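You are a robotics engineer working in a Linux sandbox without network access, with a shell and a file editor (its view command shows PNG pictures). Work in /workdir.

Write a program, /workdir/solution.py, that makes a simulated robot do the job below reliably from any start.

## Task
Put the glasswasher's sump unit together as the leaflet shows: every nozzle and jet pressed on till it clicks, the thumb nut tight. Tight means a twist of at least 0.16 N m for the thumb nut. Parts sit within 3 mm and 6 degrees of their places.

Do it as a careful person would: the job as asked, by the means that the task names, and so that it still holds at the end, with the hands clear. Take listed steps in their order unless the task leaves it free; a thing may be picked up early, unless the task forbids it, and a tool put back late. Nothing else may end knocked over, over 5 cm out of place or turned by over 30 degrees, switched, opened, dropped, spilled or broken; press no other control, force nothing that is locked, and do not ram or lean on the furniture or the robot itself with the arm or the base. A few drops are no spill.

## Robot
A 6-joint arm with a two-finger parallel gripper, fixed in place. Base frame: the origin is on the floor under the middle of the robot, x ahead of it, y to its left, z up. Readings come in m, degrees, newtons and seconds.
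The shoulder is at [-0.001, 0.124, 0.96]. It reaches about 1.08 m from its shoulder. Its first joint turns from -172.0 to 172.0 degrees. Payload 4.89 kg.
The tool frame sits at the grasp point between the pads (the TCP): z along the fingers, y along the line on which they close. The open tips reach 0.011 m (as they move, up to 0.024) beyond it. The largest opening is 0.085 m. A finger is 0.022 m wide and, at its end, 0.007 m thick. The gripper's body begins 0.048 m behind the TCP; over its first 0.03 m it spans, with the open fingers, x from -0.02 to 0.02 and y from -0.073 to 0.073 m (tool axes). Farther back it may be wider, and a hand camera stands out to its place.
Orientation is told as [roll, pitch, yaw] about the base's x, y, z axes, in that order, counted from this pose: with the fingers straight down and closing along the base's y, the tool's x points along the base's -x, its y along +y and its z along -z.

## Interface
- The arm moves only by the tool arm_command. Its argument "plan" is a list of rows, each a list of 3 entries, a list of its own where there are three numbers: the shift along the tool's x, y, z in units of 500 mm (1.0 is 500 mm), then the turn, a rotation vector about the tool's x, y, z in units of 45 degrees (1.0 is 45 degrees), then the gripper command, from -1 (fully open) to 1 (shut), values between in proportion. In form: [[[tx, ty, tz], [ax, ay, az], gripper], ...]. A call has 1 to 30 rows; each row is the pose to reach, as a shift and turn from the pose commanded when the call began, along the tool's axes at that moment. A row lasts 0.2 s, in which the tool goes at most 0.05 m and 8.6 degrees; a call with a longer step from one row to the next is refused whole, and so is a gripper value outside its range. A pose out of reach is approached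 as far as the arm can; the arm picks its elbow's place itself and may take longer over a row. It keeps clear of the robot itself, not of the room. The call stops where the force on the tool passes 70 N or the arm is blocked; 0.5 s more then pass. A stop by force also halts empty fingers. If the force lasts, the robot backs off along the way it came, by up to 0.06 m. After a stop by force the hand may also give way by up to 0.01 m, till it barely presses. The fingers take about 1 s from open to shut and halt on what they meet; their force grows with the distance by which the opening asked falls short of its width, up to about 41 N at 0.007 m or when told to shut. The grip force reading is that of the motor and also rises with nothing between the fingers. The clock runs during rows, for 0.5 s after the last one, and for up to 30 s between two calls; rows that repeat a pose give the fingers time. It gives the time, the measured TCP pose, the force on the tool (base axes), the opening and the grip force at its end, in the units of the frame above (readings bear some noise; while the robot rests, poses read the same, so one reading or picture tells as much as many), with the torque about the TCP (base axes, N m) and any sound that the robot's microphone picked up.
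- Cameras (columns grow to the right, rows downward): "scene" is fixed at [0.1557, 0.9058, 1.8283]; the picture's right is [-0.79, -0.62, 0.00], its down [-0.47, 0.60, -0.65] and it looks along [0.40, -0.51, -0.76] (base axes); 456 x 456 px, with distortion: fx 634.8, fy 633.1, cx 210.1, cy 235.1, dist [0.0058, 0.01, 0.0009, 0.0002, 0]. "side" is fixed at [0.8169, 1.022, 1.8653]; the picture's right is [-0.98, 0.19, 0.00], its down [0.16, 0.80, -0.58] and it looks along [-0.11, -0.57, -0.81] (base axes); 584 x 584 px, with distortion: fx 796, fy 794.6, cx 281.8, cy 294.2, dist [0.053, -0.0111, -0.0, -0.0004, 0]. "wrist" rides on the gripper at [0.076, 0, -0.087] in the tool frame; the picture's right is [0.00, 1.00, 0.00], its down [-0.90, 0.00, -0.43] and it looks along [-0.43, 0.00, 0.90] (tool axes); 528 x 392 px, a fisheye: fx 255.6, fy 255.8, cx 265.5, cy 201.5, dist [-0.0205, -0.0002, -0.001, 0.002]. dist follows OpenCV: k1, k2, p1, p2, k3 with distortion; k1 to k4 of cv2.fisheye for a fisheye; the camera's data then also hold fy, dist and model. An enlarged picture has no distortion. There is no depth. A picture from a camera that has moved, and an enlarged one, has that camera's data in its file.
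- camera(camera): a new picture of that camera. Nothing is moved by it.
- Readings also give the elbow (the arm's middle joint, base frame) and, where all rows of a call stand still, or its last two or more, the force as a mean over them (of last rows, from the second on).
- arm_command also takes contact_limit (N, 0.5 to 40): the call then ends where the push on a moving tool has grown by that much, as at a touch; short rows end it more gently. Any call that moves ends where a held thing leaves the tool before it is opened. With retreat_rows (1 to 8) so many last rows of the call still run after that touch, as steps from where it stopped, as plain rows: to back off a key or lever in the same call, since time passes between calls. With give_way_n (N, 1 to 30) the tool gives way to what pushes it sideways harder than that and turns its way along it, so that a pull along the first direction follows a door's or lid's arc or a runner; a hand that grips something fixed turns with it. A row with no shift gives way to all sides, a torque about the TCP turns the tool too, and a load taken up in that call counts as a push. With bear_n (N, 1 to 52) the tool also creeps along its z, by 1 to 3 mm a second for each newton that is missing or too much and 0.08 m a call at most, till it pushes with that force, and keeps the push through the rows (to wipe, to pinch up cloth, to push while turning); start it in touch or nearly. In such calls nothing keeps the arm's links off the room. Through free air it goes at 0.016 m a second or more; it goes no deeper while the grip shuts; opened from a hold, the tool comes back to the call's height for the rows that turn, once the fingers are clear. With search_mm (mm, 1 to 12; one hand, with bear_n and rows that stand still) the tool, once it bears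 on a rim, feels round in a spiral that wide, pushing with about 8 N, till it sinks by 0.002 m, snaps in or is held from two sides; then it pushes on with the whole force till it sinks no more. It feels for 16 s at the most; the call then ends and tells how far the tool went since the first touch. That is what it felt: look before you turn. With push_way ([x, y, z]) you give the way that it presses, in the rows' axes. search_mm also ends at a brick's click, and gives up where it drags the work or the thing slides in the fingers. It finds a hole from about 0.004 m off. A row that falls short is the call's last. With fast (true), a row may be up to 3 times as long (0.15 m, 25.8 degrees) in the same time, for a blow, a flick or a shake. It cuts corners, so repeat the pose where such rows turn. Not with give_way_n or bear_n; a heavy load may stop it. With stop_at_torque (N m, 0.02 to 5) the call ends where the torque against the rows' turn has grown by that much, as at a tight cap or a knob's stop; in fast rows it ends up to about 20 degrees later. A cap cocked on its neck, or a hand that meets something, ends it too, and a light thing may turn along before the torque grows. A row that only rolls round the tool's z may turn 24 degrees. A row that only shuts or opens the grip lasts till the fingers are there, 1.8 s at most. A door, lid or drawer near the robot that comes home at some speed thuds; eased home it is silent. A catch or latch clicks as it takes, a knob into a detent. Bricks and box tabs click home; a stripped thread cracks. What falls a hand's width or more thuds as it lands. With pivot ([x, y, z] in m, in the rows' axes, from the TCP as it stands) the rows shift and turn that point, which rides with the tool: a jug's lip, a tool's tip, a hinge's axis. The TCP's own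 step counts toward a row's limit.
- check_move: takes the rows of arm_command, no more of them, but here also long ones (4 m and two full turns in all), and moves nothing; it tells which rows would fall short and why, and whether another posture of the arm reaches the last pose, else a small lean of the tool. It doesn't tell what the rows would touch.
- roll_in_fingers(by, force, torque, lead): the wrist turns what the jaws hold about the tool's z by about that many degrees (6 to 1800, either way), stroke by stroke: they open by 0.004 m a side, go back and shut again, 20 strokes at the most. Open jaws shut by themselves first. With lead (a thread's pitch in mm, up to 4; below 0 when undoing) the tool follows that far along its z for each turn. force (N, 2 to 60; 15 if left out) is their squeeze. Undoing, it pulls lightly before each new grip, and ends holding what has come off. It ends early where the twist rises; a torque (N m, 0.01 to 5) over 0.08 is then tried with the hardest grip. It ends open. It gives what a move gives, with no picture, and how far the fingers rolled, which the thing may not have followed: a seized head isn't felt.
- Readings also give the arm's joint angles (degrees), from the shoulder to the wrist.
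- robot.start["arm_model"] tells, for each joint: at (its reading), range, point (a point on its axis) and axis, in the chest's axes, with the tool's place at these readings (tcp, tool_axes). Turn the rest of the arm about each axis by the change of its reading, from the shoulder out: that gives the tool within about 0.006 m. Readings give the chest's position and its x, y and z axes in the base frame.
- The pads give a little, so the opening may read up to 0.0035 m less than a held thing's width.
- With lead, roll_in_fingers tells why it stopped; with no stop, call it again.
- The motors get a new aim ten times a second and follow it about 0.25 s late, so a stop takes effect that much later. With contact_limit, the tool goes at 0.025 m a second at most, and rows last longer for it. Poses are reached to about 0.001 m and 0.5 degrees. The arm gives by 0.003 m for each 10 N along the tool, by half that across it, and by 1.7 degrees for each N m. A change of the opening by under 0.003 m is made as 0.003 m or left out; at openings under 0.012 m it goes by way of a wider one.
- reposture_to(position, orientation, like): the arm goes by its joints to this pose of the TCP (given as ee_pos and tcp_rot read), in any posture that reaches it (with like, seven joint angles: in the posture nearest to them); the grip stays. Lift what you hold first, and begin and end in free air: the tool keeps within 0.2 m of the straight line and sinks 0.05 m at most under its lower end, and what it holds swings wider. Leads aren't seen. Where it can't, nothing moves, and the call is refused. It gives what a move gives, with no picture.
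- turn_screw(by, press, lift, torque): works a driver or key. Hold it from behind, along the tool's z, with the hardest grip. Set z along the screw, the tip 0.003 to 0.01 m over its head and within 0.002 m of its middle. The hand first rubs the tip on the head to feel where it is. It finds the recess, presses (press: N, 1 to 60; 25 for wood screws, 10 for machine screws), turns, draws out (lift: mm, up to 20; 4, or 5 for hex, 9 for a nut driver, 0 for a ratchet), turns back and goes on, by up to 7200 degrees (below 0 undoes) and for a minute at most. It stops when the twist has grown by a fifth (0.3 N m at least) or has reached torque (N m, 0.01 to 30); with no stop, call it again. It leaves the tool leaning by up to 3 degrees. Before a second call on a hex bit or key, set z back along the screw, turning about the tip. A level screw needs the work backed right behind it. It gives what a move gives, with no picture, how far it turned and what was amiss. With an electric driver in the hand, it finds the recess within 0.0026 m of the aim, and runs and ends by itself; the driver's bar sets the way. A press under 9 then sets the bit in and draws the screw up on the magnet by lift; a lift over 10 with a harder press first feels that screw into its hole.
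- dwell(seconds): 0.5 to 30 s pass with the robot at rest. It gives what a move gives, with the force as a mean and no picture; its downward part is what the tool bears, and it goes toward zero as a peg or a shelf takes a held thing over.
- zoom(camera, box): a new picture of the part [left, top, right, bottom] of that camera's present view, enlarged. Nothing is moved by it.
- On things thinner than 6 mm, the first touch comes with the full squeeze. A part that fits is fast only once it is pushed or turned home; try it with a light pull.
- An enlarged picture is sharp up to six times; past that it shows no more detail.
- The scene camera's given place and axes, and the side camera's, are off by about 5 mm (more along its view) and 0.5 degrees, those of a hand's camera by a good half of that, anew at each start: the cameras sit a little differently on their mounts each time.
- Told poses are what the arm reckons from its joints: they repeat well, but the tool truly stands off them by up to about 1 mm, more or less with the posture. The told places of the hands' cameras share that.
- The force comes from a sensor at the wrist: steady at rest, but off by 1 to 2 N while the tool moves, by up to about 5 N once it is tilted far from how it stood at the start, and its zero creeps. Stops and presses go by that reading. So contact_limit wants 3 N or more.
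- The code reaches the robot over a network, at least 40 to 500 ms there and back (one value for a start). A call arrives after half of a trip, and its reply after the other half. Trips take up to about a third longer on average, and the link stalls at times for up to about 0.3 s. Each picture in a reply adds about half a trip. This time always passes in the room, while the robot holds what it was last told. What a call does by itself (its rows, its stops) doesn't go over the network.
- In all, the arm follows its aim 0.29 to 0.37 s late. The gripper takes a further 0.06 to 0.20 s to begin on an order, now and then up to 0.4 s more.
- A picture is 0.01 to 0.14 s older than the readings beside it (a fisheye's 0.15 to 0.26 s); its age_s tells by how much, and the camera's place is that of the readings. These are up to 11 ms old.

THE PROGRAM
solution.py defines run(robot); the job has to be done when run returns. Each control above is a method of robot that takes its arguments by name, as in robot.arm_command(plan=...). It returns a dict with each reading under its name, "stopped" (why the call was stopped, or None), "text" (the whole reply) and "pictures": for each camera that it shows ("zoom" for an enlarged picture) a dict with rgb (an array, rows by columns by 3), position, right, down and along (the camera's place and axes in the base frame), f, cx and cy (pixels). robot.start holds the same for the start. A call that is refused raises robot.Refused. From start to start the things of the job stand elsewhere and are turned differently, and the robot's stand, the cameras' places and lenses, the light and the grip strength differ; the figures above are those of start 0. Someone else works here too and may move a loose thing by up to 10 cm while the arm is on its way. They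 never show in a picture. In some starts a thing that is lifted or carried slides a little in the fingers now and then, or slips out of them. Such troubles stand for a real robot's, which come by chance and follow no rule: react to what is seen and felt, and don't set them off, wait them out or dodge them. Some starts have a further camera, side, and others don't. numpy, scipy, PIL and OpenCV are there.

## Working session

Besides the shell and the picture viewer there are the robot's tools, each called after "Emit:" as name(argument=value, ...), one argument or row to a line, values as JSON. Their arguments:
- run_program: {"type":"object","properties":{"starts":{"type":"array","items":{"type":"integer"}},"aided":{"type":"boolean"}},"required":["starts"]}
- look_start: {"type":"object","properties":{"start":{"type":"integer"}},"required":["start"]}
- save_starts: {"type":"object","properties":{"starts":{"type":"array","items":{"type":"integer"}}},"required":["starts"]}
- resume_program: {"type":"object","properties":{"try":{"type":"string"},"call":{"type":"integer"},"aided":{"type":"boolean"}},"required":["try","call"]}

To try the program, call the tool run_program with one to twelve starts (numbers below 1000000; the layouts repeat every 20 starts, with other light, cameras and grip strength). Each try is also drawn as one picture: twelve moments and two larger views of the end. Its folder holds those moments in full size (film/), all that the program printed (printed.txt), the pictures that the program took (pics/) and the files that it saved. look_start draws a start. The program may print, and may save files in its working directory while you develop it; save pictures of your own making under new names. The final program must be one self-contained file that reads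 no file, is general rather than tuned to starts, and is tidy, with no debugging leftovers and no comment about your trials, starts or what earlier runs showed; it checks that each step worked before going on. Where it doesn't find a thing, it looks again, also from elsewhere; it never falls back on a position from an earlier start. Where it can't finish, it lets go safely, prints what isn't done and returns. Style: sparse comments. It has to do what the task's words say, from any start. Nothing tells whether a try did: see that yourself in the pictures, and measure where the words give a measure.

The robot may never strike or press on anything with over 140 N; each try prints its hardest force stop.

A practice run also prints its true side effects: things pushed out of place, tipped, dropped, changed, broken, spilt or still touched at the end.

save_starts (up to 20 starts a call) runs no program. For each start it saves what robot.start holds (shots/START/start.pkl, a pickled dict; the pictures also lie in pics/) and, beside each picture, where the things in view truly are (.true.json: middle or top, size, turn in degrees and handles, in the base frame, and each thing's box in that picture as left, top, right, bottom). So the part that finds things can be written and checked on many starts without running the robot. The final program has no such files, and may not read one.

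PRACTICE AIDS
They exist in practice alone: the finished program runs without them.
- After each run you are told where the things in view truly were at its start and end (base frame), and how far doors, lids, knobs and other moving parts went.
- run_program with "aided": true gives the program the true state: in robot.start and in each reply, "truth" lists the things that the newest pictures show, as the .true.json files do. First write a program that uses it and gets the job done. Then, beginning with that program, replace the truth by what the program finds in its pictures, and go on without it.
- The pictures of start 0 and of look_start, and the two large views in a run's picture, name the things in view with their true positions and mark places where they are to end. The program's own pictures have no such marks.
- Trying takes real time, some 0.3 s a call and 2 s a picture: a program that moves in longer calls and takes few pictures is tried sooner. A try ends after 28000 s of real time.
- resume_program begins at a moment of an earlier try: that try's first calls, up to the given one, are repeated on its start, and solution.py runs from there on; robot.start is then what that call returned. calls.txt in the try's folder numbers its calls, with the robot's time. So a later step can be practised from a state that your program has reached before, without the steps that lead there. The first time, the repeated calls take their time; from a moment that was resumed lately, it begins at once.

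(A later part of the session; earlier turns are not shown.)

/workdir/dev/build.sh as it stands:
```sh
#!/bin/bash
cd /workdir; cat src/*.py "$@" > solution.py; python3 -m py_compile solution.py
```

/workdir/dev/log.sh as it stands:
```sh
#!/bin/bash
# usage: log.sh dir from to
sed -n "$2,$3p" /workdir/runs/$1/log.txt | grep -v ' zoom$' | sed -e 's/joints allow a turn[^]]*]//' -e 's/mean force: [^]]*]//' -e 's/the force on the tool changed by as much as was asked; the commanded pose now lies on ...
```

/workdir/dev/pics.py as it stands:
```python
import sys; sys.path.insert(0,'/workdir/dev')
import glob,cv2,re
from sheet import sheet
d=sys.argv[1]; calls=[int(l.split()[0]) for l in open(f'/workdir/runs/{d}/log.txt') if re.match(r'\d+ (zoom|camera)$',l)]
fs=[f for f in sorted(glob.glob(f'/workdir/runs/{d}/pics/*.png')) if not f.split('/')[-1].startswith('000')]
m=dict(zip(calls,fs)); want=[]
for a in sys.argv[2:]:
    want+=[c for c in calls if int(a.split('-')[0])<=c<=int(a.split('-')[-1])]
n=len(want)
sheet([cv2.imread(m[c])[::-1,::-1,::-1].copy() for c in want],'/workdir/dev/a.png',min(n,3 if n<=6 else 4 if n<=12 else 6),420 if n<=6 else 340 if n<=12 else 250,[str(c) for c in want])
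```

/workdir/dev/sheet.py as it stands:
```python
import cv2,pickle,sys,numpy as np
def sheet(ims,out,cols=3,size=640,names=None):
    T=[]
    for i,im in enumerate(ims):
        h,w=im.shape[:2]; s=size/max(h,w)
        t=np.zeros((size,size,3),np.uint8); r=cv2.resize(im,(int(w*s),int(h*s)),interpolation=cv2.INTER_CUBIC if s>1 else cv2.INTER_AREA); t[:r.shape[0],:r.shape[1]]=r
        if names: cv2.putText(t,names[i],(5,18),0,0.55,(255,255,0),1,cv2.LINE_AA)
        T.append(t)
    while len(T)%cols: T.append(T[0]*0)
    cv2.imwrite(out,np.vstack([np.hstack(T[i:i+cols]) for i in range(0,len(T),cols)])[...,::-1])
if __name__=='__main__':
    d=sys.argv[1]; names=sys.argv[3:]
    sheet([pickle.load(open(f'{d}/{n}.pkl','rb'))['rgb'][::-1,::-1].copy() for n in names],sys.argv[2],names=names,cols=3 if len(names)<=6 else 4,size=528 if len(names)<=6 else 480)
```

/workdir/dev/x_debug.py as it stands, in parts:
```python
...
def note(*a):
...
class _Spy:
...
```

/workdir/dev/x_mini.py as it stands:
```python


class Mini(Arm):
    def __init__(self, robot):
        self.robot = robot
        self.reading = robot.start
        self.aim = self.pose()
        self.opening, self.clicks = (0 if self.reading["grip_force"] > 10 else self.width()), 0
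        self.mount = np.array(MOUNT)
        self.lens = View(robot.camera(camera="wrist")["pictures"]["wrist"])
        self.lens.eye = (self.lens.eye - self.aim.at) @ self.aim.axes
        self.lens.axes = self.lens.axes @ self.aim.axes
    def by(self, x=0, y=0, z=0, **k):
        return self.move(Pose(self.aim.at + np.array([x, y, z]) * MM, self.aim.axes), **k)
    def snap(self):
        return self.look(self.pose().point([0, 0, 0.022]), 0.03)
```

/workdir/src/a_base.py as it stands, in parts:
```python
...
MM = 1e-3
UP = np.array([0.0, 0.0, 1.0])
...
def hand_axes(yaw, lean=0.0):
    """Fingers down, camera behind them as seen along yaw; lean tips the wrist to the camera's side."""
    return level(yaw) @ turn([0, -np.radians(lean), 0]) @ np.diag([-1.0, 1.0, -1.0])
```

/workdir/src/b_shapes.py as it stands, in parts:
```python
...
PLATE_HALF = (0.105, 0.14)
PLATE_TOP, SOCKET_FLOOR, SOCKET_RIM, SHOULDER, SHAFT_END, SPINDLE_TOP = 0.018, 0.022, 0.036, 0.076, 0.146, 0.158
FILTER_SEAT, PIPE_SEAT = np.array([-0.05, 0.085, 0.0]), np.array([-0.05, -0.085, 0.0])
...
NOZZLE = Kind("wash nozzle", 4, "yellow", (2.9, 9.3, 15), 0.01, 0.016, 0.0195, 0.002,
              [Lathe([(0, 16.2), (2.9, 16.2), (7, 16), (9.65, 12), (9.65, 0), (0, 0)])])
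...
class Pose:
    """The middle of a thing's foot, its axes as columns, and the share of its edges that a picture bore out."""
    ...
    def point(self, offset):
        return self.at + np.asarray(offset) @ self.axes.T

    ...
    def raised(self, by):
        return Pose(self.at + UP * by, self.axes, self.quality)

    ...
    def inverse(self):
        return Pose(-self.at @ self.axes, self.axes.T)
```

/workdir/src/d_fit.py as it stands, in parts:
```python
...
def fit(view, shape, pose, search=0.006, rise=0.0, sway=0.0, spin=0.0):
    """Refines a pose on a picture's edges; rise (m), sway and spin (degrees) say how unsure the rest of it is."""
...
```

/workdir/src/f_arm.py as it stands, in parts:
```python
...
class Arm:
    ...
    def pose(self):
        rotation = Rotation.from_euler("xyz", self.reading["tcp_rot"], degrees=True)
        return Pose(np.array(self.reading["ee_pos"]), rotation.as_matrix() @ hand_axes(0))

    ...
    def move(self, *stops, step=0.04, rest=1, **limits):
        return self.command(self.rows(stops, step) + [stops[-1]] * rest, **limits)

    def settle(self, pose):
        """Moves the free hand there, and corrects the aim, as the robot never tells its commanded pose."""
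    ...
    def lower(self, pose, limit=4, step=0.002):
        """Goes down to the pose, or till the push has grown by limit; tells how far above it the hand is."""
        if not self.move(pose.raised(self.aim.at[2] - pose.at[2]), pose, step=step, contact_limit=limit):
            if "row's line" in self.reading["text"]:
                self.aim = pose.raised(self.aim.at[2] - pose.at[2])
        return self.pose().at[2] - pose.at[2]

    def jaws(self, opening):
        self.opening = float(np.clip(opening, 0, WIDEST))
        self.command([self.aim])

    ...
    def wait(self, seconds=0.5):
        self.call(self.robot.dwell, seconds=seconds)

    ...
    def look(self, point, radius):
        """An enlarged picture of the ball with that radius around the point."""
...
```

```bash
cd /workdir && dev/log.sh 013_start21 1 60 150;  python3 dev/pics.py 013_start21 2-60
```

```text
1 camera
2 mv 2 t=370 [690.4 250.9 861.2] [-0.2 -0.5 11.6] F [0.6 0.3 -0.1] M [-0.03 0.07 -0.03] w=34.7 | 
3 mv 1 t=371 [690.5 250.8 861.2] [-0.2 -0.5 11.6] F [0.6 0.0 -0.8] M [0.02 0.07 -0.02] w=0.0 |  
5 mv 4 t=373 [690.5 250.5 853.1] [-0.2 -0.5 11.6] F [0.5 0.3 0.1] M [-0.05 0.05 0.01] w=0.0 |  
6 mv 4 t=374 [690.6 250.4 851.1] [-0.2 -0.5 11.6] F [0.0 -0.1 0.4] M [0.01 -0.02 0.0] w=0.0 |  
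7 mv 4 t=376 [690.6 250.7 849.1] [-0.2 -0.5 11.6] F [0.2 -0.1 0.9] M [0.03 0.02 -0.01] w=0.0 |  
9 mv 4 t=377 [690.6 250.8 847.2] [-0.2 -0.5 11.6] F [0.2 0.7 0.7] M [-0.09 0.0 0.0] w=0.0 |  
10 mv 4 t=379 [690.7 250.5 845.3] [-0.2 -0.5 11.6] F [0.7 0.3 0.8] M [-0.02 0.09 -0.01] w=0.0 |  
11 mv 4 t=380 [690.9 250.6 843.5] [-0.2 -0.5 11.6] F [0.5 0.5 2.5] M [-0.06 0.03 0.0] w=0.0 |  
12 mv 4 t=382 [691.0 250.5 842.6] [-0.2 -0.6 11.6] F [0.7 0.8 4.0] M [-0.09 0.05 -0.01] w=0.0 |  
13 mv 4 t=383 [691.4 250.7 842.3] [-0.2 -0.6 11.5] F [0.3 0.3 7.9] M [-0.03 0.06 -0.02] w=0.0 |  
14 mv 4 t=385 [691.9 250.8 841.9] [-0.3 -0.7 11.5] F [0.0 0.3 10.4] M [-0.03 0.04 -0.04] w=0.0 |  
15 mv 4 t=386 [691.7 250.8 841.2] [-0.2 -0.8 11.5] F [0.3 1.3 13.8] M [-0.07 0.08 -0.04] w=0.0 |  
17 mv 4 t=388 [691.8 250.8 841.0] [-0.2 -0.9 11.5] F [0.0 1.3 16.3] M [-0.07 0.06 -0.07] w=0.0 |  
18 mv 4 t=389 [692.5 250.9 840.5] [-0.3 -1.0 11.4] F [-0.3 1.3 20.2] M [-0.1 0.04 -0.08] w=0.0 |  
19 mv 4 t=391 [692.5 250.9 840.3] [-0.2 -1.1 11.5] F [-0.2 2.2 22.2] M [-0.09 0.0 -0.05] w=0.0 |  
20 mv 4 t=392 [693.4 251.3 839.9] [-0.4 -1.2 11.4] F [0.2 -0.5 26.4] M [-0.11 0.05 -0.08] w=0.0 |  
21 mv 4 t=394 [693.0 251.0 838.9] [-0.4 -1.2 11.5] F [-0.3 -0.5 28.9] M [-0.14 0.12 -0.04] w=0.0 |  
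22 mv 4 t=395 [693.3 251.0 838.7] [-0.3 -1.3 11.4] F [-1.3 1.5 32.3] M [-0.1 0.15 -0.13] w=0.0 |  
24 mv 4 t=397 [692.9 251.0 838.4] [-0.4 -1.4 11.5] F [-0.2 0.5 36.5] M [-0.17 0.13 -0.02] w=0.0 |  
25 mv 4 t=398 [693.6 251.1 838.1] [-0.2 -1.2 11.6] F [-1.6 -0.3 39.2] M [-0.1 0.08 -0.14] w=0.0 |  
26 mv 4 t=400 [693.9 251.1 837.9] [-0.2 -1.3 11.6] F [-1.3 -0.5 42.7] M [-0.1 0.14 -0.12] w=0.0 |  
27 mv 4 t=401 [694.1 251.1 837.6] [-0.2 -1.4 11.5] F [-1.9 -0.3 46.7] M [-0.15 0.14 -0.17] w=0.0 |  
28 mv 4 t=403 [694.4 251.1 837.4] [-0.3 -1.4 11.5] F [-2.5 -0.2 50.8] M [-0.18 0.09 -0.2] w=0.0 |  
# up
30 mv 4 t=404 [694.2 251.1 837.8] [-0.2 -1.3 11.6] F [-1.8 0.0 42.9] M [-0.17 0.04 -0.11] w=0.0 |  
31 mv 4 t=406 [694.1 251.0 838.2] [-0.2 -1.2 11.7] F [-0.6 -0.4 35.5] M [-0.08 0.08 -0.02] w=0.0 |  
32 mv 4 t=407 [693.6 251.0 838.7] [-0.2 -1.0 12.0] F [0.4 0.1 29.1] M [-0.11 0.03 0.1] w=0.0 |  
33 mv 4 t=409 [692.9 251.0 839.6] [-0.2 -0.9 12.0] F [2.3 0.7 21.3] M [-0.13 0.03 0.11] w=0.0 |  
34 mv 4 t=410 [692.8 251.1 840.8] [0.0 -0.7 12.0] F [1.2 1.9 16.7] M [-0.07 0.01 0.07] w=0.0 |  
35 mv 4 t=412 [691.6 250.7 841.9] [0.0 -0.6 11.9] F [1.0 1.8 9.8] M [-0.04 0.0 0.03] w=0.0 |  
36 mv 4 t=413 [691.1 250.6 842.5] [0.0 -0.4 11.8] F [0.6 1.2 3.6] M [-0.06 -0.01 0.0] w=0.0 |  
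37 mv 4 t=415 [690.9 250.6 845.2] [0.0 -0.3 11.8] F [0.4 0.3 -0.3] M [-0.06 0.04 -0.02] w=0.0 |  
38 mv 4 t=416 [690.9 250.5 849.2] [0.0 -0.3 11.8] F [0.6 0.6 -0.4] M [-0.07 0.07 -0.01] w=0.0 |  
39 mv 4 t=418 [691.0 250.5 853.2] [0.0 -0.3 11.8] F [-0.1 0.3 -1.0] M [-0.03 -0.03 -0.02] w=0.0 |  
40 mv 4 t=419 [690.9 250.3 856.7] [0.0 -0.3 11.8] F [0.1 0.6 -0.3] M [-0.08 0.01 -0.03] w=0.0 |  
41 mv 4 t=421 [690.9 250.6 861.1] [0.0 -0.3 11.8] F [-0.1 0.4 -0.4] M [-0.05 -0.04 -0.02] w=0.0 |  
42 mv 4 t=422 [691.0 250.3 864.9] [0.0 -0.3 11.8] F [0.1 0.5 -0.2] M [-0.06 0.0 -0.03] w=0.0 |  
43 mv 4 t=424 [690.8 250.4 869.0] [0.0 -0.3 11.8] F [0.3 0.1 -0.4] M [0.0 0.04 -0.02] w=0.0 |  
```

View /workdir/dev/a.png

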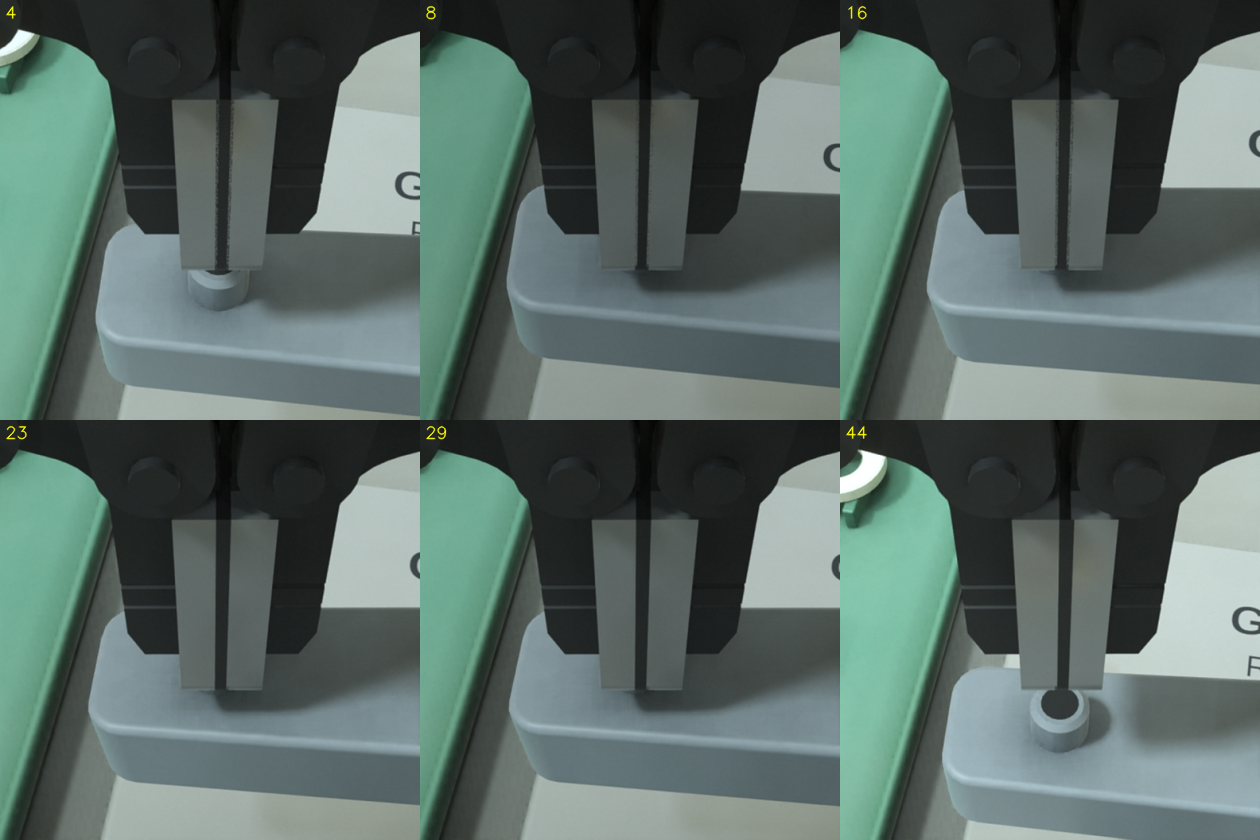

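```bash
cd /workdir && cat > dev/x_e.py <<'EOF'
MOUNT=[0.0013487072394326913, -0.0015069755183722275, 0.00046861686424129966, 0.0056367594594755694, -0.005136800718184727, 0.0009168003327366841]
def run(robot):
    arm=Mini(_Spy(robot))
    arm.by(z=20); arm.by(x=75,y=-25); 
    base=Pose(np.r_[arm.aim.at[:2],0.738+0.0241],hand_axes(90))
    arm.move(base.raised(0.13)); arm.move(base.raised(0.012))
    arm.lower(base,3)
    for hold,stroke,step in ((8,10,5),(8,15,5),(8,20,5),(8,15,50),(8,20,50),(8,25,50),(5,15,50),(5,20,50),(11,20,50),(11,28,50)):
        note("test",hold,stroke,step)
        arm.jaws(0.03); arm.move(base.raised(hold*MM),step=0.005); arm.jaws(0)
        arm.by(z=-stroke,step=step*MM,rest=0)
        arm.wait(0.5); arm.wait(1)
        arm.by(z=stroke-hold+1,step=0.01,rest=0)
EOF
dev/build.sh dev/x_debug.py dev/x_mini.py dev/x_e.py
```

```text
(no output)
```

Emit:
resume_program(
  try="011_start21",
  call=206,
)

```text
start 21: the program ran to its end; ended at 420 s after 76 calls; force stops 2, the hardest at 105 N; side effects: arms wash2 is still touched; picture: runs/014_start21/film.png
truly, at the start (base frame, m): sump plate middle [0.704, 0.136, 0.799], turned -88.0 degrees; fine filter middle [0.825, -0.094, 0.744], turned -90.0 degrees; scrap strainer middle [0.825, -0.168, 0.746], turned -90.0 degrees; overflow pipe middle [0.819, -0.232, 0.751], turned -90.0 degrees; bearing ring middle [0.821, 0.35, 0.736], turned -89.0 degrees; wash arm middle [0.733, 0.482, 0.739], turned -179.0 degrees; spacer bush middle [0.552, 0.225, 0.728], turned -87.0 degrees; rinse arm middle [0.734, 0.415, 0.737], turned -179.0 degrees; bearing ring middle [0.746, 0.349, 0.736], turned -89.0 degrees; wash nozzle middle [0.547, -0.154, 0.728], turned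 168.0 degrees; wash nozzle middle [0.552, 0.024, 0.728], turned -147.0 degrees; wash nozzle middle [0.547, -0.328, 0.728], turned -59.0 degrees; wash nozzle middle [0.918, -0.295, 0.728], turned -159.0 degrees; rinse jet middle [0.604, -0.331, 0.728], turned 2.0 degrees; rinse jet middle [0.815, -0.358, 0.728], turned 174.0 degrees; rinse jet middle [0.533, -0.015, 0.728], turned -177.0 degrees
truly, at the end (base frame, m): sump plate middle [0.704, 0.136, 0.799], turned -88.0 degrees; fine filter middle [0.825, -0.094, 0.744], turned -90.0 degrees; scrap strainer middle [0.825, -0.168, 0.746], turned -90.0 degrees; overflow pipe middle [0.819, -0.232, 0.751], turned -90.0 degrees; bearing ring middle [0.821, 0.35, 0.736], turned -89.0 degrees; wash arm middle [0.704, 0.137, 0.813], turned 93.0 degrees; spacer bush middle [0.552, 0.225, 0.728], turned -87.0 degrees; rinse arm middle [0.734, 0.415, 0.737], turned -179.0 degrees; wash nozzle middle [0.702, 0.197, 0.826], turned 168.0 degrees; wash nozzle middle [0.707, 0.077, 0.826], turned 174.0 degrees; wash nozzle middle [0.773, 0.227, 0.767], turned 77.0 degrees; wash nozzle middle [0.71, 0.022, 0.826], turned -126.0 degrees; rinse jet middle [0.604, -0.331, 0.728], turned 2.0 degrees; rinse jet middle [0.815, -0.358, 0.728], turned 174.0 degrees; rinse jet middle [0.533, -0.015, 0.728], turned -177.0 degrees; rinse jet middle [0.917, -0.246, 0.728], turned -14.0 degrees
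```

```bash
cd /workdir && cat > dev/z.sh <<'EOF'
#!/bin/bash
# short log: z, Fz
python3 - "$@" <<'P'
import sys,re
L=open(f'/workdir/runs/{sys.argv[1]}/log.txt').read().splitlines()
a,b=(int(sys.argv[2]),int(sys.argv[3])) if len(sys.argv)>3 else (1,len(L))
for l in L[a-1:b]:
    if l.startswith('#'): print('\n'+l[:150],end=' '); continue
    v=re.findall(r'\[([^]]*)\]',l)
    if len(v)<3: continue
    print(f"{l.split()[0]}:z{v[0].split(', ')[2]} F{v[2].split(', ')[2]}"+(' SNAP' if 'snap' in l else '')+(' T' if 'stopped' in l else ''),end='; ')
print()
P
EOF
chmod +x dev/z.sh; dev/z.sh 014_start21
```

```text
2:z876.8 F-0.3; 3:z876.8 F0.3; 4:z892.4 F-0.6; 5:z773.8 F0.5; 6:z768.5 F0.9 T; 
# test 8 10 5 7:z768.4 F0.5; 8:z770.3 F0.0; 9:z770.3 F0.5; 10:z770.3 F20.6; 11:z770.3 F20.7; 12:z770.2 F21.4; 13:z770.2 F15.1; 
# test 8 15 5 14:z770.2 F-0.1; 15:z770.3 F-0.1; 16:z770.3 F-0.1; 17:z769.9 F29.2; 18:z769.8 F29.1; 19:z769.6 F29.4; 20:z769.6 F15.1; 
# test 8 20 5 21:z769.6 F-0.1; 22:z769.9 F-0.4; 23:z769.9 F-0.3; 24:z765.8 F31.6; 25:z765.8 F35.2; 26:z765.8 F33.6; 27:z765.8 F4.1; 
# test 8 15 50 28:z765.8 F-0.2; 29:z770.2 F-0.2; 30:z770.2 F-0.3; 31:z769.9 F29.3; 32:z769.7 F29.1; 33:z769.7 F29.3; 34:z769.7 F13.9; 
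# test 8 20 50 35:z769.6 F-0.5; 36:z769.9 F0.1; 37:z769.8 F-0.3; 38:z766.0 F32.8; 39:z766.0 F26.6; 40:z766.0 F31.4; 41:z766.0 F6.3; 
# test 8 25 50 42:z766.0 F-0.3; 43:z770.1 F-0.5; 44:z770.1 F-0.9; 45:z765.9 F3.0 T; 46:z765.9 F2.8; 47:z765.9 F1.4; 48:z783.2 F-0.9; 
# test 5 15 50 49:z783.2 F-0.6; 50:z766.1 F0.3; 51:z766.2 F0.4; 52:z765.9 F28.1; 53:z765.9 F30.8; 54:z765.8 F30.8; 55:z765.8 F4.4; 
# test 5 20 50 56:z765.8 F-0.1; 57:z765.8 F-0.6; 58:z765.9 F-0.4; 59:z765.8 F36.5; 60:z765.8 F41.0; 61:z765.8 F38.5; 62:z765.8 F4.1; 
# test 11 20 50 63:z765.8 F-0.1; 64:z772.0 F-0.3; 65:z772.0 F-0.5; 66:z766.3 F28.8; 67:z766.2 F29.3; 68:z766.1 F29.1; 69:z766.1 F8.4; 
# test 11 28 50 70:z766.1 F0.0; 71:z771.8 F-1.0; 72:z771.8 F-0.7; 73:z765.9 F3.8 T; 74:z765.9 F3.5; 75:z765.9 F3.3; 76:z783.2 F-0.7; 
```

```bash
cd /workdir && python3 dev/pics.py 011_start21 203 204 216 217 229 230; grep -n "clicked\|----" runs/011_start25/log.txt | head -20; for s in 22 23 25; do echo == $s; dev/z.sh 011_start$s | grep -A0 "# left" | cut -c1-220; done
```

```text
39:# ---- bearing ring
65:# ---- wash arm
94:# ---- wash nozzle
115:# clicked 1
120:# ---- wash nozzle
159:# clicked 1
164:# ---- wash nozzle
204:# clicked 0
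222:# clicked 0
240:# clicked 0
258:# clicked 0
== 22
# left -1.2 45:z832.4 F0.4; 46:z923.0 F0.0; 
--
# left -1.5 60:z832.1 F0.3; 61:z922.5 F-0.3; 
--
# left 3.9 75:z844.8 F21.2; 76:z839.2 F26.1 SNAP; 77:z840.1 F1.8; 
--
# left 3.3 93:z843.8 F18.6; 94:z839.5 F27.4 SNAP; 95:z840.5 F0.9; 
--
# left -0.1 127:z839.5 F19.3; 128:z834.1 F26.4 SNAP; 129:z836.5 F2.9; 
--
# left 0.1 159:z840.5 F20.9; 160:z834.2 F26.4 SNAP; 161:z836.2 F4.2; 
== 23
# left -0.7 44:z833.5 F0.3; 45:z923.6 F-0.4; 
--
# left -1.6 61:z832.5 F0.4; 62:z922.7 F-0.8; 
--
# left 3.6 79:z844.6 F18.0; 80:z840.5 F26.0 SNAP; 81:z841.6 F0.3; 
--
# left 2.9 111:z841.4 F12.9 SNAP; 112:z842.0 F0.7; 
--
# left -0.4 133:z840.6 F17.6; 134:z835.5 F25.8 SNAP; 135:z837.9 F2.5; 
--
# left 0.9 153:z840.6 F13.0; 154:z835.9 F22.4 SNAP; 155:z837.8 F3.7; 
== 25
# left -1.4 54:z832.4 F1.1; 55:z922.7 F0.5; 
--
# left 61.8 70:z898.6 F-1.1; 71:z895.5 F0.1 T; 
# left 61.3 72:z898.4 F-0.6; 73:z832.9 F-0.8; 
# left -1.3 74:z833.0 F0.2; 75:z923.3 F0.1; 
--
# left 6.1 89:z846.3 F17.3; 90:z840.7 F22.9 SNAP; 91:z841.3 F2.1; 
--
# left 2.7 122:z844.0 F15.2; 123:z840.3 F26.3 SNAP; 124:z841.3 F0.9; 
--
# left 0.2 153:z838.7 F17.0; 154:z836.7 F30.5; 155:z833.0 F35.4; 156:z832.5 F43.8; 157:z831.7 F52.5; 158:z836.0 F7.9; 
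--
# left -0.5 166:z842.7 F24.9; 167:z840.9 F37.5; 168:z832.6 F34.8; 169:z832.1 F42.7; 170:z831.8 F48.6; 171:z835.9 F6.9; 
--
# left -1.7 179:z835.5 F8.9; 180:z834.3 F24.4; 181:z832.6 F34.6; 182:z832.1 F42.3; 183:z831.5 F51.5; 184:z835.7 F7.6; 
--
# left -1.6 192:z835.9 F9.8; 193:z834.1 F25.4; 194:z832.7 F34.2; 195:z832.2 F41.9; 196:z831.8 F50.5; 197:z835.7 F7.7; 
```

View /workdir/dev/a.png

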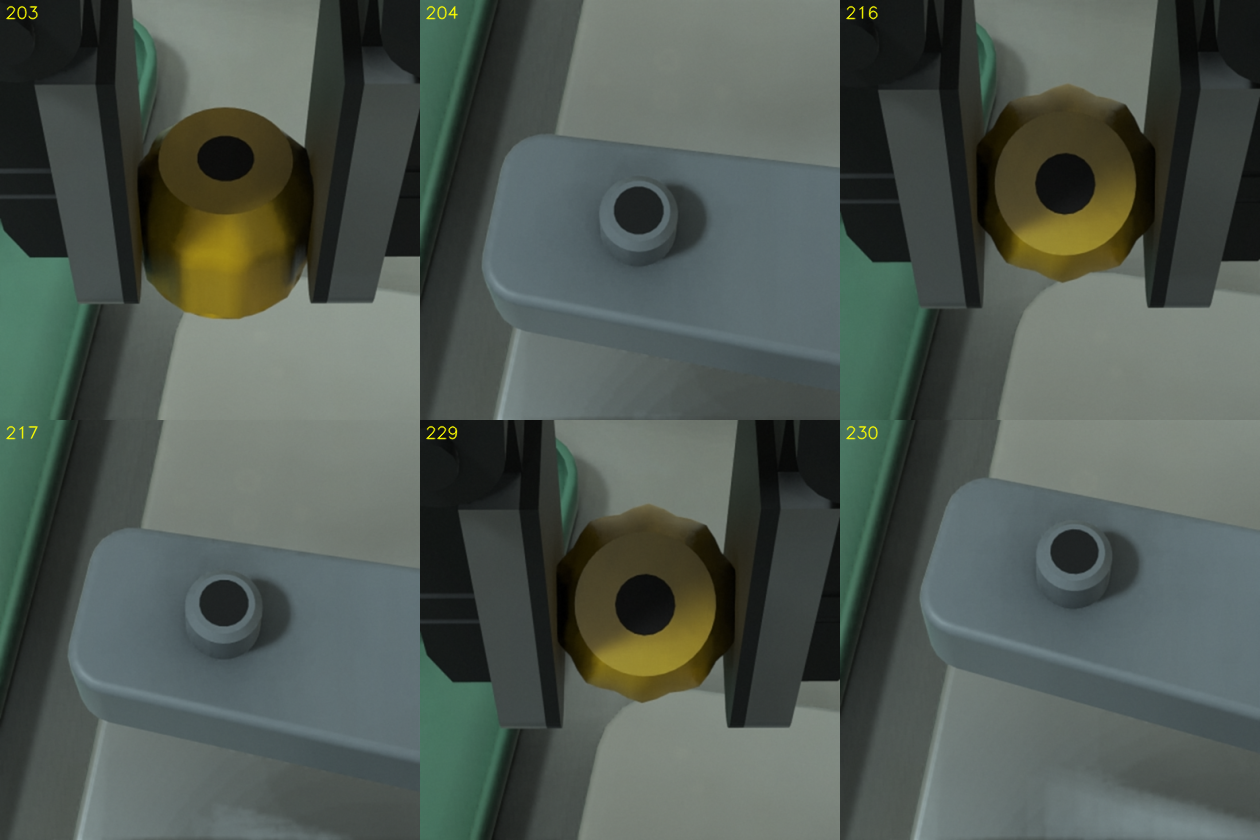

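```bash
cd /workdir && sed -i 's/= 0.018, 0.022, 0.036, 0.076/= 0.022, 0.022, 0.036, 0.076/' src/b_shapes.py && cat > dev/x_e.py <<'EOF'
MOUNT=[0.0013487072394326913, -0.0015069755183722275, 0.00046861686424129966, 0.0056367594594755694, -0.005136800718184727, 0.0009168003327366841]
def run(robot):
    arm=Mini(_Spy(robot))
    held=Pose(np.array([0,0,0.0265]),np.diag([-1.,1,-1]))
    def chk():
        g=arm.pose()@held
        s=fit(arm.look(g.point(UP*0.008),0.028),NOZZLE.shape,g,0.005,rise=0.003,sway=8)
        note("held",arm.pose().inverse()@s,held)
    at=arm.aim.at.copy()
    arm.by(z=20); arm.move(Pose(arm.aim.at,hand_axes(-88))); arm.settle(Pose(at,hand_axes(-88)))
    chk()
    arm.lower(arm.aim.raised(-0.014),3)
    for i in range(16):
        arm.by(z=-2,x=-0.2,rest=0)
        if i%3==2: chk()
        if arm.clicks: break
    chk()
    note("up")
    arm.move(arm.pose())
    for i in range(14):
        arm.by(z=3,rest=0)
    chk()
EOF
dev/build.sh dev/x_debug.py dev/x_mini.py dev/x_e.py
```

```text
(no output)
```

Emit:
resume_program(
  try="011_start21",
  call=206,
)

```text
start 21: the program ran to its end; ended at 361 s after 44 calls; force stops 0; side effects: arms wash2 is still touched; picture: runs/015_start21/film.png
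truly, at the start (base frame, m): sump plate middle [0.704, 0.136, 0.799], turned -88.0 degrees; fine filter middle [0.825, -0.094, 0.744], turned -90.0 degrees; scrap strainer middle [0.825, -0.168, 0.746], turned -90.0 degrees; overflow pipe middle [0.819, -0.232, 0.751], turned -90.0 degrees; bearing ring middle [0.821, 0.35, 0.736], turned -89.0 degrees; wash arm middle [0.733, 0.482, 0.739], turned -179.0 degrees; spacer bush middle [0.552, 0.225, 0.728], turned -87.0 degrees; rinse arm middle [0.734, 0.415, 0.737], turned -179.0 degrees; bearing ring middle [0.746, 0.349, 0.736], turned -89.0 degrees; wash nozzle middle [0.547, -0.154, 0.728], turned 168.0 degrees; wash nozzle middle [0.552, 0.024, 0.728], turned -147.0 degrees; wash nozzle middle [0.547, -0.328, 0.728], turned -59.0 degrees; wash nozzle middle [0.918, -0.295, 0.728], turned -159.0 degrees; rinse jet middle [0.604, -0.331, 0.728], turned 2.0 degrees; rinse jet middle [0.815, -0.358, 0.728], turned 174.0 degrees; rinse jet middle [0.533, -0.015, 0.728], turned -177.0 degrees
truly, at the end (base frame, m): sump plate middle [0.704, 0.136, 0.799], turned -88.0 degrees; fine filter middle [0.825, -0.094, 0.744], turned -90.0 degrees; scrap strainer middle [0.825, -0.168, 0.746], turned -90.0 degrees; overflow pipe middle [0.819, -0.232, 0.751], turned -90.0 degrees; bearing ring middle [0.821, 0.35, 0.736], turned -89.0 degrees; wash arm middle [0.705, 0.136, 0.813], turned 91.0 degrees; spacer bush middle [0.552, 0.225, 0.728], turned -87.0 degrees; rinse arm middle [0.734, 0.415, 0.737], turned -179.0 degrees; wash nozzle middle [0.704, 0.196, 0.826], turned 167.0 degrees; wash nozzle middle [0.706, 0.076, 0.826], turned 173.0 degrees; wash nozzle middle [0.698, 0.252, 0.862], turned -102.0 degrees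; wash nozzle middle [0.706, 0.021, 0.826], turned -128.0 degrees; rinse jet middle [0.604, -0.331, 0.728], turned 2.0 degrees; rinse jet middle [0.815, -0.358, 0.728], turned 174.0 degrees; rinse jet middle [0.533, -0.015, 0.728], turned -177.0 degrees; rinse jet middle [0.917, -0.246, 0.728], turned -14.0 degrees
```

```bash
cd /workdir && dev/z.sh 015_start21; python3 dev/pics.py 015_start21 2-60
```

```text
2:z876.8 F-0.3; 3:z876.7 F0.6; 4:z856.8 F0.0; 
# held q=0.73 at=[0.3, -0.2, 26.3] d=[0.3, -0.2, -0.2] r=[0.0, 0.4, -0.0] 6:z845.9 F1.6 T; 7:z845.4 F4.2; 8:z845.1 F7.3; 9:z844.7 F10.1; 
# held q=0.71 at=[0.2, -0.1, 26.2] d=[0.2, -0.1, -0.3] r=[0.0, 0.4, 0.0] 11:z844.3 F14.0; 12:z844.0 F16.3; 13:z843.5 F19.3; 
# held q=0.74 at=[0.0, -0.1, 26.3] d=[0.0, -0.1, -0.2] r=[-0.8, 0.5, 0.0] 15:z843.1 F22.2; 16:z842.6 F25.8; 17:z842.3 F27.8; 
# held q=0.74 at=[0.0, 0.3, 25.8] d=[0.0, 0.3, -0.7] r=[-2.1, 0.5, -0.0] 19:z840.6 F29.8; 20:z837.1 F27.7; 21:z836.3 F28.5; 
# held q=0.46 at=[-3.3, -0.1, 23.1] d=[-3.3, -0.1, -3.4] r=[0.7, -2.1, -0.0] 23:z833.3 F26.0; 24:z832.9 F30.6; 25:z832.1 F32.2; 
# held q=0.47 at=[-4.6, -0.2, 23.7] d=[-4.6, -0.2, -2.8] r=[-0.5, -4.1, -0.1] 27:z831.7 F36.0; 
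# held q=0.55 at=[-2.4, -0.3, 21.8] d=[-2.4, -0.3, -4.7] r=[0.4, -1.6, -0.0] 
# up 29:z834.6 F7.2; 30:z835.7 F2.9; 31:z837.4 F-0.8; 32:z841.0 F-0.1; 33:z844.0 F-0.3; 34:z846.6 F-0.4; 35:z849.7 F-0.8; 36:z852.7 F-0.5; 37:z855.8 F-0.4; 38:z858.7 F-0.8; 39:z861.9 F-0.6; 40:z865.0 F-0.6; 41:z867.7 F-0.8; 42:z870.7 F-0.9; 43:z873.7 F-0.4; 
# held q=0.45 at=[-3.9, -0.7, 22.9] d=[-3.9, -0.7, -3.6] r=[1.1, -2.8, -0.0] 
```

View /workdir/dev/a.png

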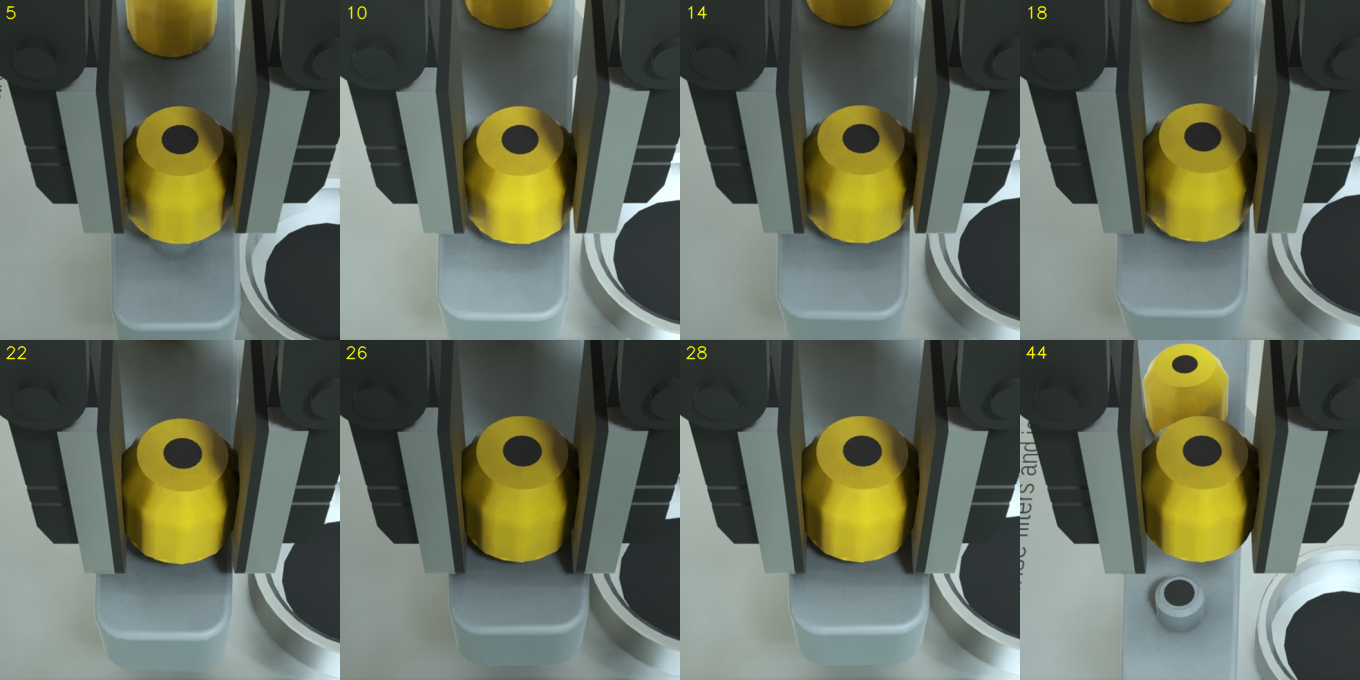

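```bash
cd /workdir && cat > dev/x_e.py <<'EOF'
MOUNT=[0.0013487072394326913, -0.0015069755183722275, 0.00046861686424129966, 0.0056367594594755694, -0.005136800718184727, 0.0009168003327366841]
def run(robot):
    arm=Mini(_Spy(robot))
    held=Pose(np.array([0,0,0.0265]),np.diag([-1.,1,-1]))
    arm.by(z=-6.8,step=0.002)
    g=arm.pose()@held
    def chk():
        s=fit(arm.look(g.point(UP*0.008),0.028),NOZZLE.shape,g,0.005,rise=0.001,sway=8)
        note("at",s,g)
    chk()
    arm.jaws(0.019); chk()
    arm.jaws(0.023); chk()
    arm.wait(2); chk()
    arm.jaws(0.032); chk()
    arm.wait(2); chk()
    arm.wait(4); chk()
    arm.wait(8); chk()
EOF
dev/build.sh dev/x_debug.py dev/x_mini.py dev/x_e.py
```

```text
(no output)
```

Emit:
resume_program(
  try="015_start21",
  call=210,
)

```text
start 21: the program ran to its end; ended at 355 s after 17 calls; force stops 0; side effects: none; picture: runs/016_start21/film.png
truly, at the start (base frame, m): sump plate middle [0.704, 0.136, 0.799], turned -88.0 degrees; fine filter middle [0.825, -0.094, 0.744], turned -90.0 degrees; scrap strainer middle [0.825, -0.168, 0.746], turned -90.0 degrees; overflow pipe middle [0.819, -0.232, 0.751], turned -90.0 degrees; bearing ring middle [0.821, 0.35, 0.736], turned -89.0 degrees; wash arm middle [0.733, 0.482, 0.739], turned -179.0 degrees; spacer bush middle [0.552, 0.225, 0.728], turned -87.0 degrees; rinse arm middle [0.734, 0.415, 0.737], turned -179.0 degrees; bearing ring middle [0.746, 0.349, 0.736], turned -89.0 degrees; wash nozzle middle [0.547, -0.154, 0.728], turned 168.0 degrees; wash nozzle middle [0.552, 0.024, 0.728], turned -147.0 degrees; wash nozzle middle [0.547, -0.328, 0.728], turned -59.0 degrees; wash nozzle middle [0.918, -0.295, 0.728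], turned -159.0 degrees; rinse jet middle [0.604, -0.331, 0.728], turned 2.0 degrees; rinse jet middle [0.815, -0.358, 0.728], turned 174.0 degrees; rinse jet middle [0.533, -0.015, 0.728], turned -177.0 degrees
truly, at the end (base frame, m): sump plate middle [0.704, 0.136, 0.799], turned -88.0 degrees; fine filter middle [0.825, -0.094, 0.744], turned -90.0 degrees; scrap strainer middle [0.825, -0.168, 0.746], turned -90.0 degrees; overflow pipe middle [0.819, -0.232, 0.751], turned -90.0 degrees; bearing ring middle [0.821, 0.35, 0.736], turned -89.0 degrees; wash arm middle [0.704, 0.136, 0.813], turned 93.0 degrees; spacer bush middle [0.552, 0.225, 0.728], turned -87.0 degrees; rinse arm middle [0.734, 0.415, 0.737], turned -179.0 degrees; wash nozzle middle [0.701, 0.196, 0.826], turned 169.0 degrees; wash nozzle middle [0.708, 0.076, 0.826], turned 175.0 degrees; wash nozzle middle [0.699, 0.251, 0.834], turned -96.0 degrees; wash nozzle middle [0.71, 0.021, 0.826], turned -126.0 degrees; rinse jet middle [0.604, -0.331, 0.728], turned 2.0 degrees; rinse jet middle [0.815, -0.358, 0.728], turned 174.0 degrees; rinse jet middle [0.533, -0.015, 0.728], turned -177.0 degrees; rinse jet middle [0.917, -0.246, 0.728], turned -14.0 degrees
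```

```bash
cd /workdir && dev/z.sh 016_start21; python3 dev/pics.py 016_start21 2-60
```

```text
2:z850.7 F0.6; 
# at q=0.72 at=[698.5, 252.3, 824.6] d=[0.1, 0.3, 0.4] r=[0.5, 0.0, 0.0] 4:z849.6 F0.3; 
# at q=0.48 at=[698.6, 249.5, 824.5] d=[0.1, -2.6, 0.3] r=[0.4, -0.7, 0.0] 6:z849.6 F0.2; 
# at q=0.56 at=[698.2, 249.5, 824.7] d=[-0.3, -2.5, 0.5] r=[0.1, 0.5, -0.0] 8:z849.6 F0.1; 
# at q=0.51 at=[698.2, 249.2, 824.5] d=[-0.2, -2.9, 0.3] r=[-0.2, 0.4, -0.0] 10:z849.6 F-0.3; 
# at q=0.56 at=[698.0, 250.2, 825.3] d=[-0.4, -1.8, 1.1] r=[1.1, 0.6, 0.0] 12:z849.6 F0.0; 
# at q=0.57 at=[698.0, 250.3, 825.4] d=[-0.4, -1.8, 1.2] r=[1.1, 0.5, 0.0] 14:z849.6 F0.0; 
# at q=0.57 at=[698.0, 250.3, 825.4] d=[-0.4, -1.8, 1.2] r=[1.1, 0.5, 0.0] 16:z849.6 F0.2; 
# at q=0.56 at=[698.0, 250.3, 825.4] d=[-0.4, -1.8, 1.2] r=[1.2, 0.5, 0.0] 
```

View /workdir/dev/a.png

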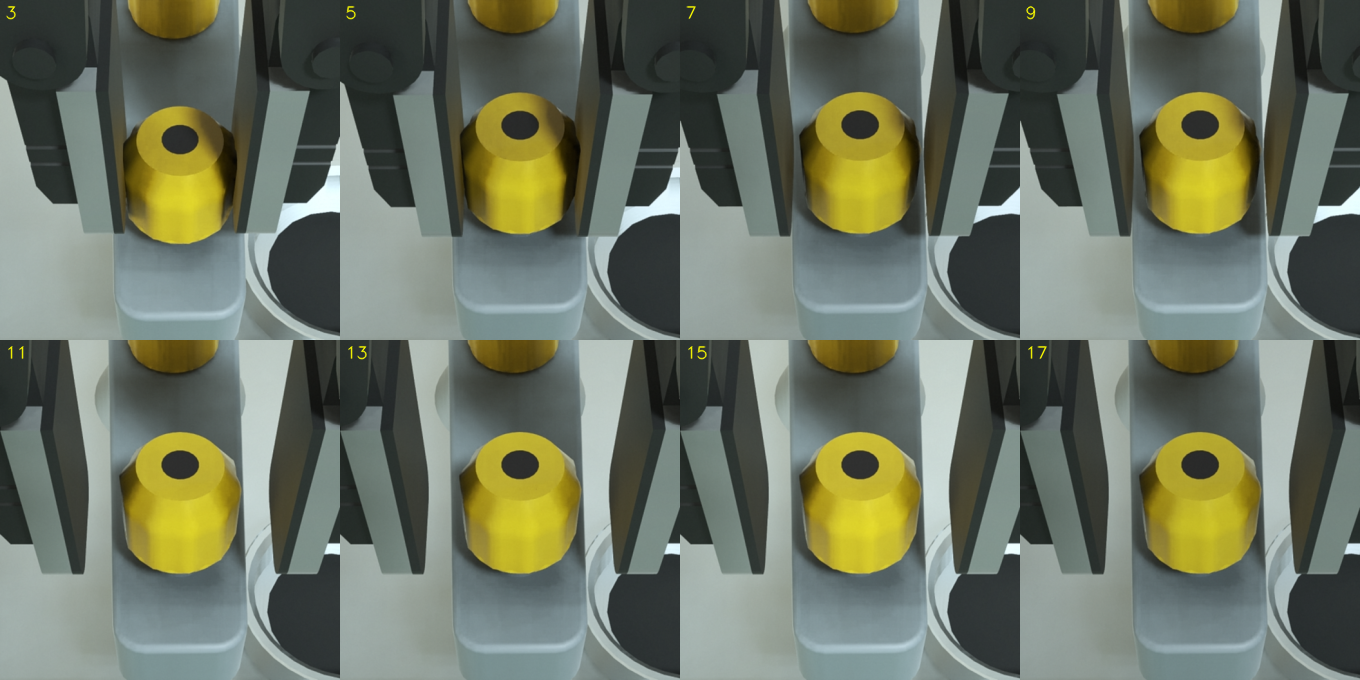

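```bash
cd /workdir && cat > dev/x_e.py <<'EOF'
MOUNT=[0.0013487072394326913, -0.0015069755183722275, 0.00046861686424129966, 0.0056367594594755694, -0.005136800718184727, 0.0009168003327366841]
def run(robot):
    arm=Mini(_Spy(robot))
    arm.by(z=22,step=0.01)
    arm.jaws(0)
    arm.snap()
    arm.lower(arm.aim.raised(-0.02),3)
    arm.snap()
    for i in range(18):
        arm.by(z=-2,x=-0.2,rest=0)
        if i%4==3: arm.snap()
        if arm.clicks: break
    arm.snap()
    arm.move(arm.pose()); arm.by(z=25,step=0.004); arm.jaws(0.03); arm.snap()
EOF
dev/build.sh dev/x_debug.py dev/x_mini.py dev/x_e.py
```

```text
(no output)
```

Emit:
resume_program(
  try="016_start21",
  call=222,
)

```text
start 21: the program ran to its end; ended at 361 s after 24 calls; force stops 0; side effects: none; picture: runs/017_start21/film.png
truly, at the start (base frame, m): sump plate middle [0.704, 0.136, 0.799], turned -88.0 degrees; fine filter middle [0.825, -0.094, 0.744], turned -90.0 degrees; scrap strainer middle [0.825, -0.168, 0.746], turned -90.0 degrees; overflow pipe middle [0.819, -0.232, 0.751], turned -90.0 degrees; bearing ring middle [0.821, 0.35, 0.736], turned -89.0 degrees; wash arm middle [0.733, 0.482, 0.739], turned -179.0 degrees; spacer bush middle [0.552, 0.225, 0.728], turned -87.0 degrees; rinse arm middle [0.734, 0.415, 0.737], turned -179.0 degrees; bearing ring middle [0.746, 0.349, 0.736], turned -89.0 degrees; wash nozzle middle [0.547, -0.154, 0.728], turned 168.0 degrees; wash nozzle middle [0.552, 0.024, 0.728], turned -147.0 degrees; wash nozzle middle [0.547, -0.328, 0.728], turned -59.0 degrees; wash nozzle middle [0.918, -0.295, 0.728], turned -159.0 degrees; rinse jet middle [0.604, -0.331, 0.728], turned 2.0 degrees; rinse jet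 middle [0.815, -0.358, 0.728], turned 174.0 degrees; rinse jet middle [0.533, -0.015, 0.728], turned -177.0 degrees
truly, at the end (base frame, m): sump plate middle [0.704, 0.136, 0.799], turned -88.0 degrees; fine filter middle [0.825, -0.094, 0.744], turned -90.0 degrees; scrap strainer middle [0.825, -0.168, 0.746], turned -90.0 degrees; overflow pipe middle [0.819, -0.232, 0.751], turned -90.0 degrees; bearing ring middle [0.821, 0.35, 0.736], turned -89.0 degrees; wash arm middle [0.704, 0.136, 0.813], turned 93.0 degrees; spacer bush middle [0.552, 0.225, 0.728], turned -87.0 degrees; rinse arm middle [0.734, 0.415, 0.737], turned -179.0 degrees; wash nozzle middle [0.702, 0.196, 0.826], turned 168.0 degrees; wash nozzle middle [0.707, 0.076, 0.826], turned 174.0 degrees; wash nozzle middle [0.699, 0.25, 0.826], turned -97.0 degrees; wash nozzle middle [0.71, 0.021, 0.826], turned -126.0 degrees; rinse jet middle [0.604, -0.331, 0.728], turned 2.0 degrees; rinse jet middle [0.815, -0.358, 0.728], turned 174.0 degrees; rinse jet middle [0.533, -0.015, 0.728], turned -177.0 degrees; rinse jet middle [0.917, -0.246, 0.728], turned -14.0 degrees
```

```bash
cd /workdir && dev/z.sh 017_start21; python3 dev/pics.py 017_start21 2-60
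```

```text
2:z871.8 F-0.7; 3:z871.8 F-0.7; 5:z859.8 F0.4 T; 7:z859.1 F3.0; 8:z857.8 F4.6; 9:z856.8 F6.6; 10:z856.2 F9.0; 12:z855.8 F11.2; 13:z855.3 F15.3; 14:z854.9 F16.9; 15:z853.2 F18.9; 17:z852.9 F21.3; 18:z852.0 F25.3; 19:z848.8 F20.1 SNAP; 21:z850.8 F3.5; 22:z874.1 F-0.8; 23:z874.1 F-1.0; 
```

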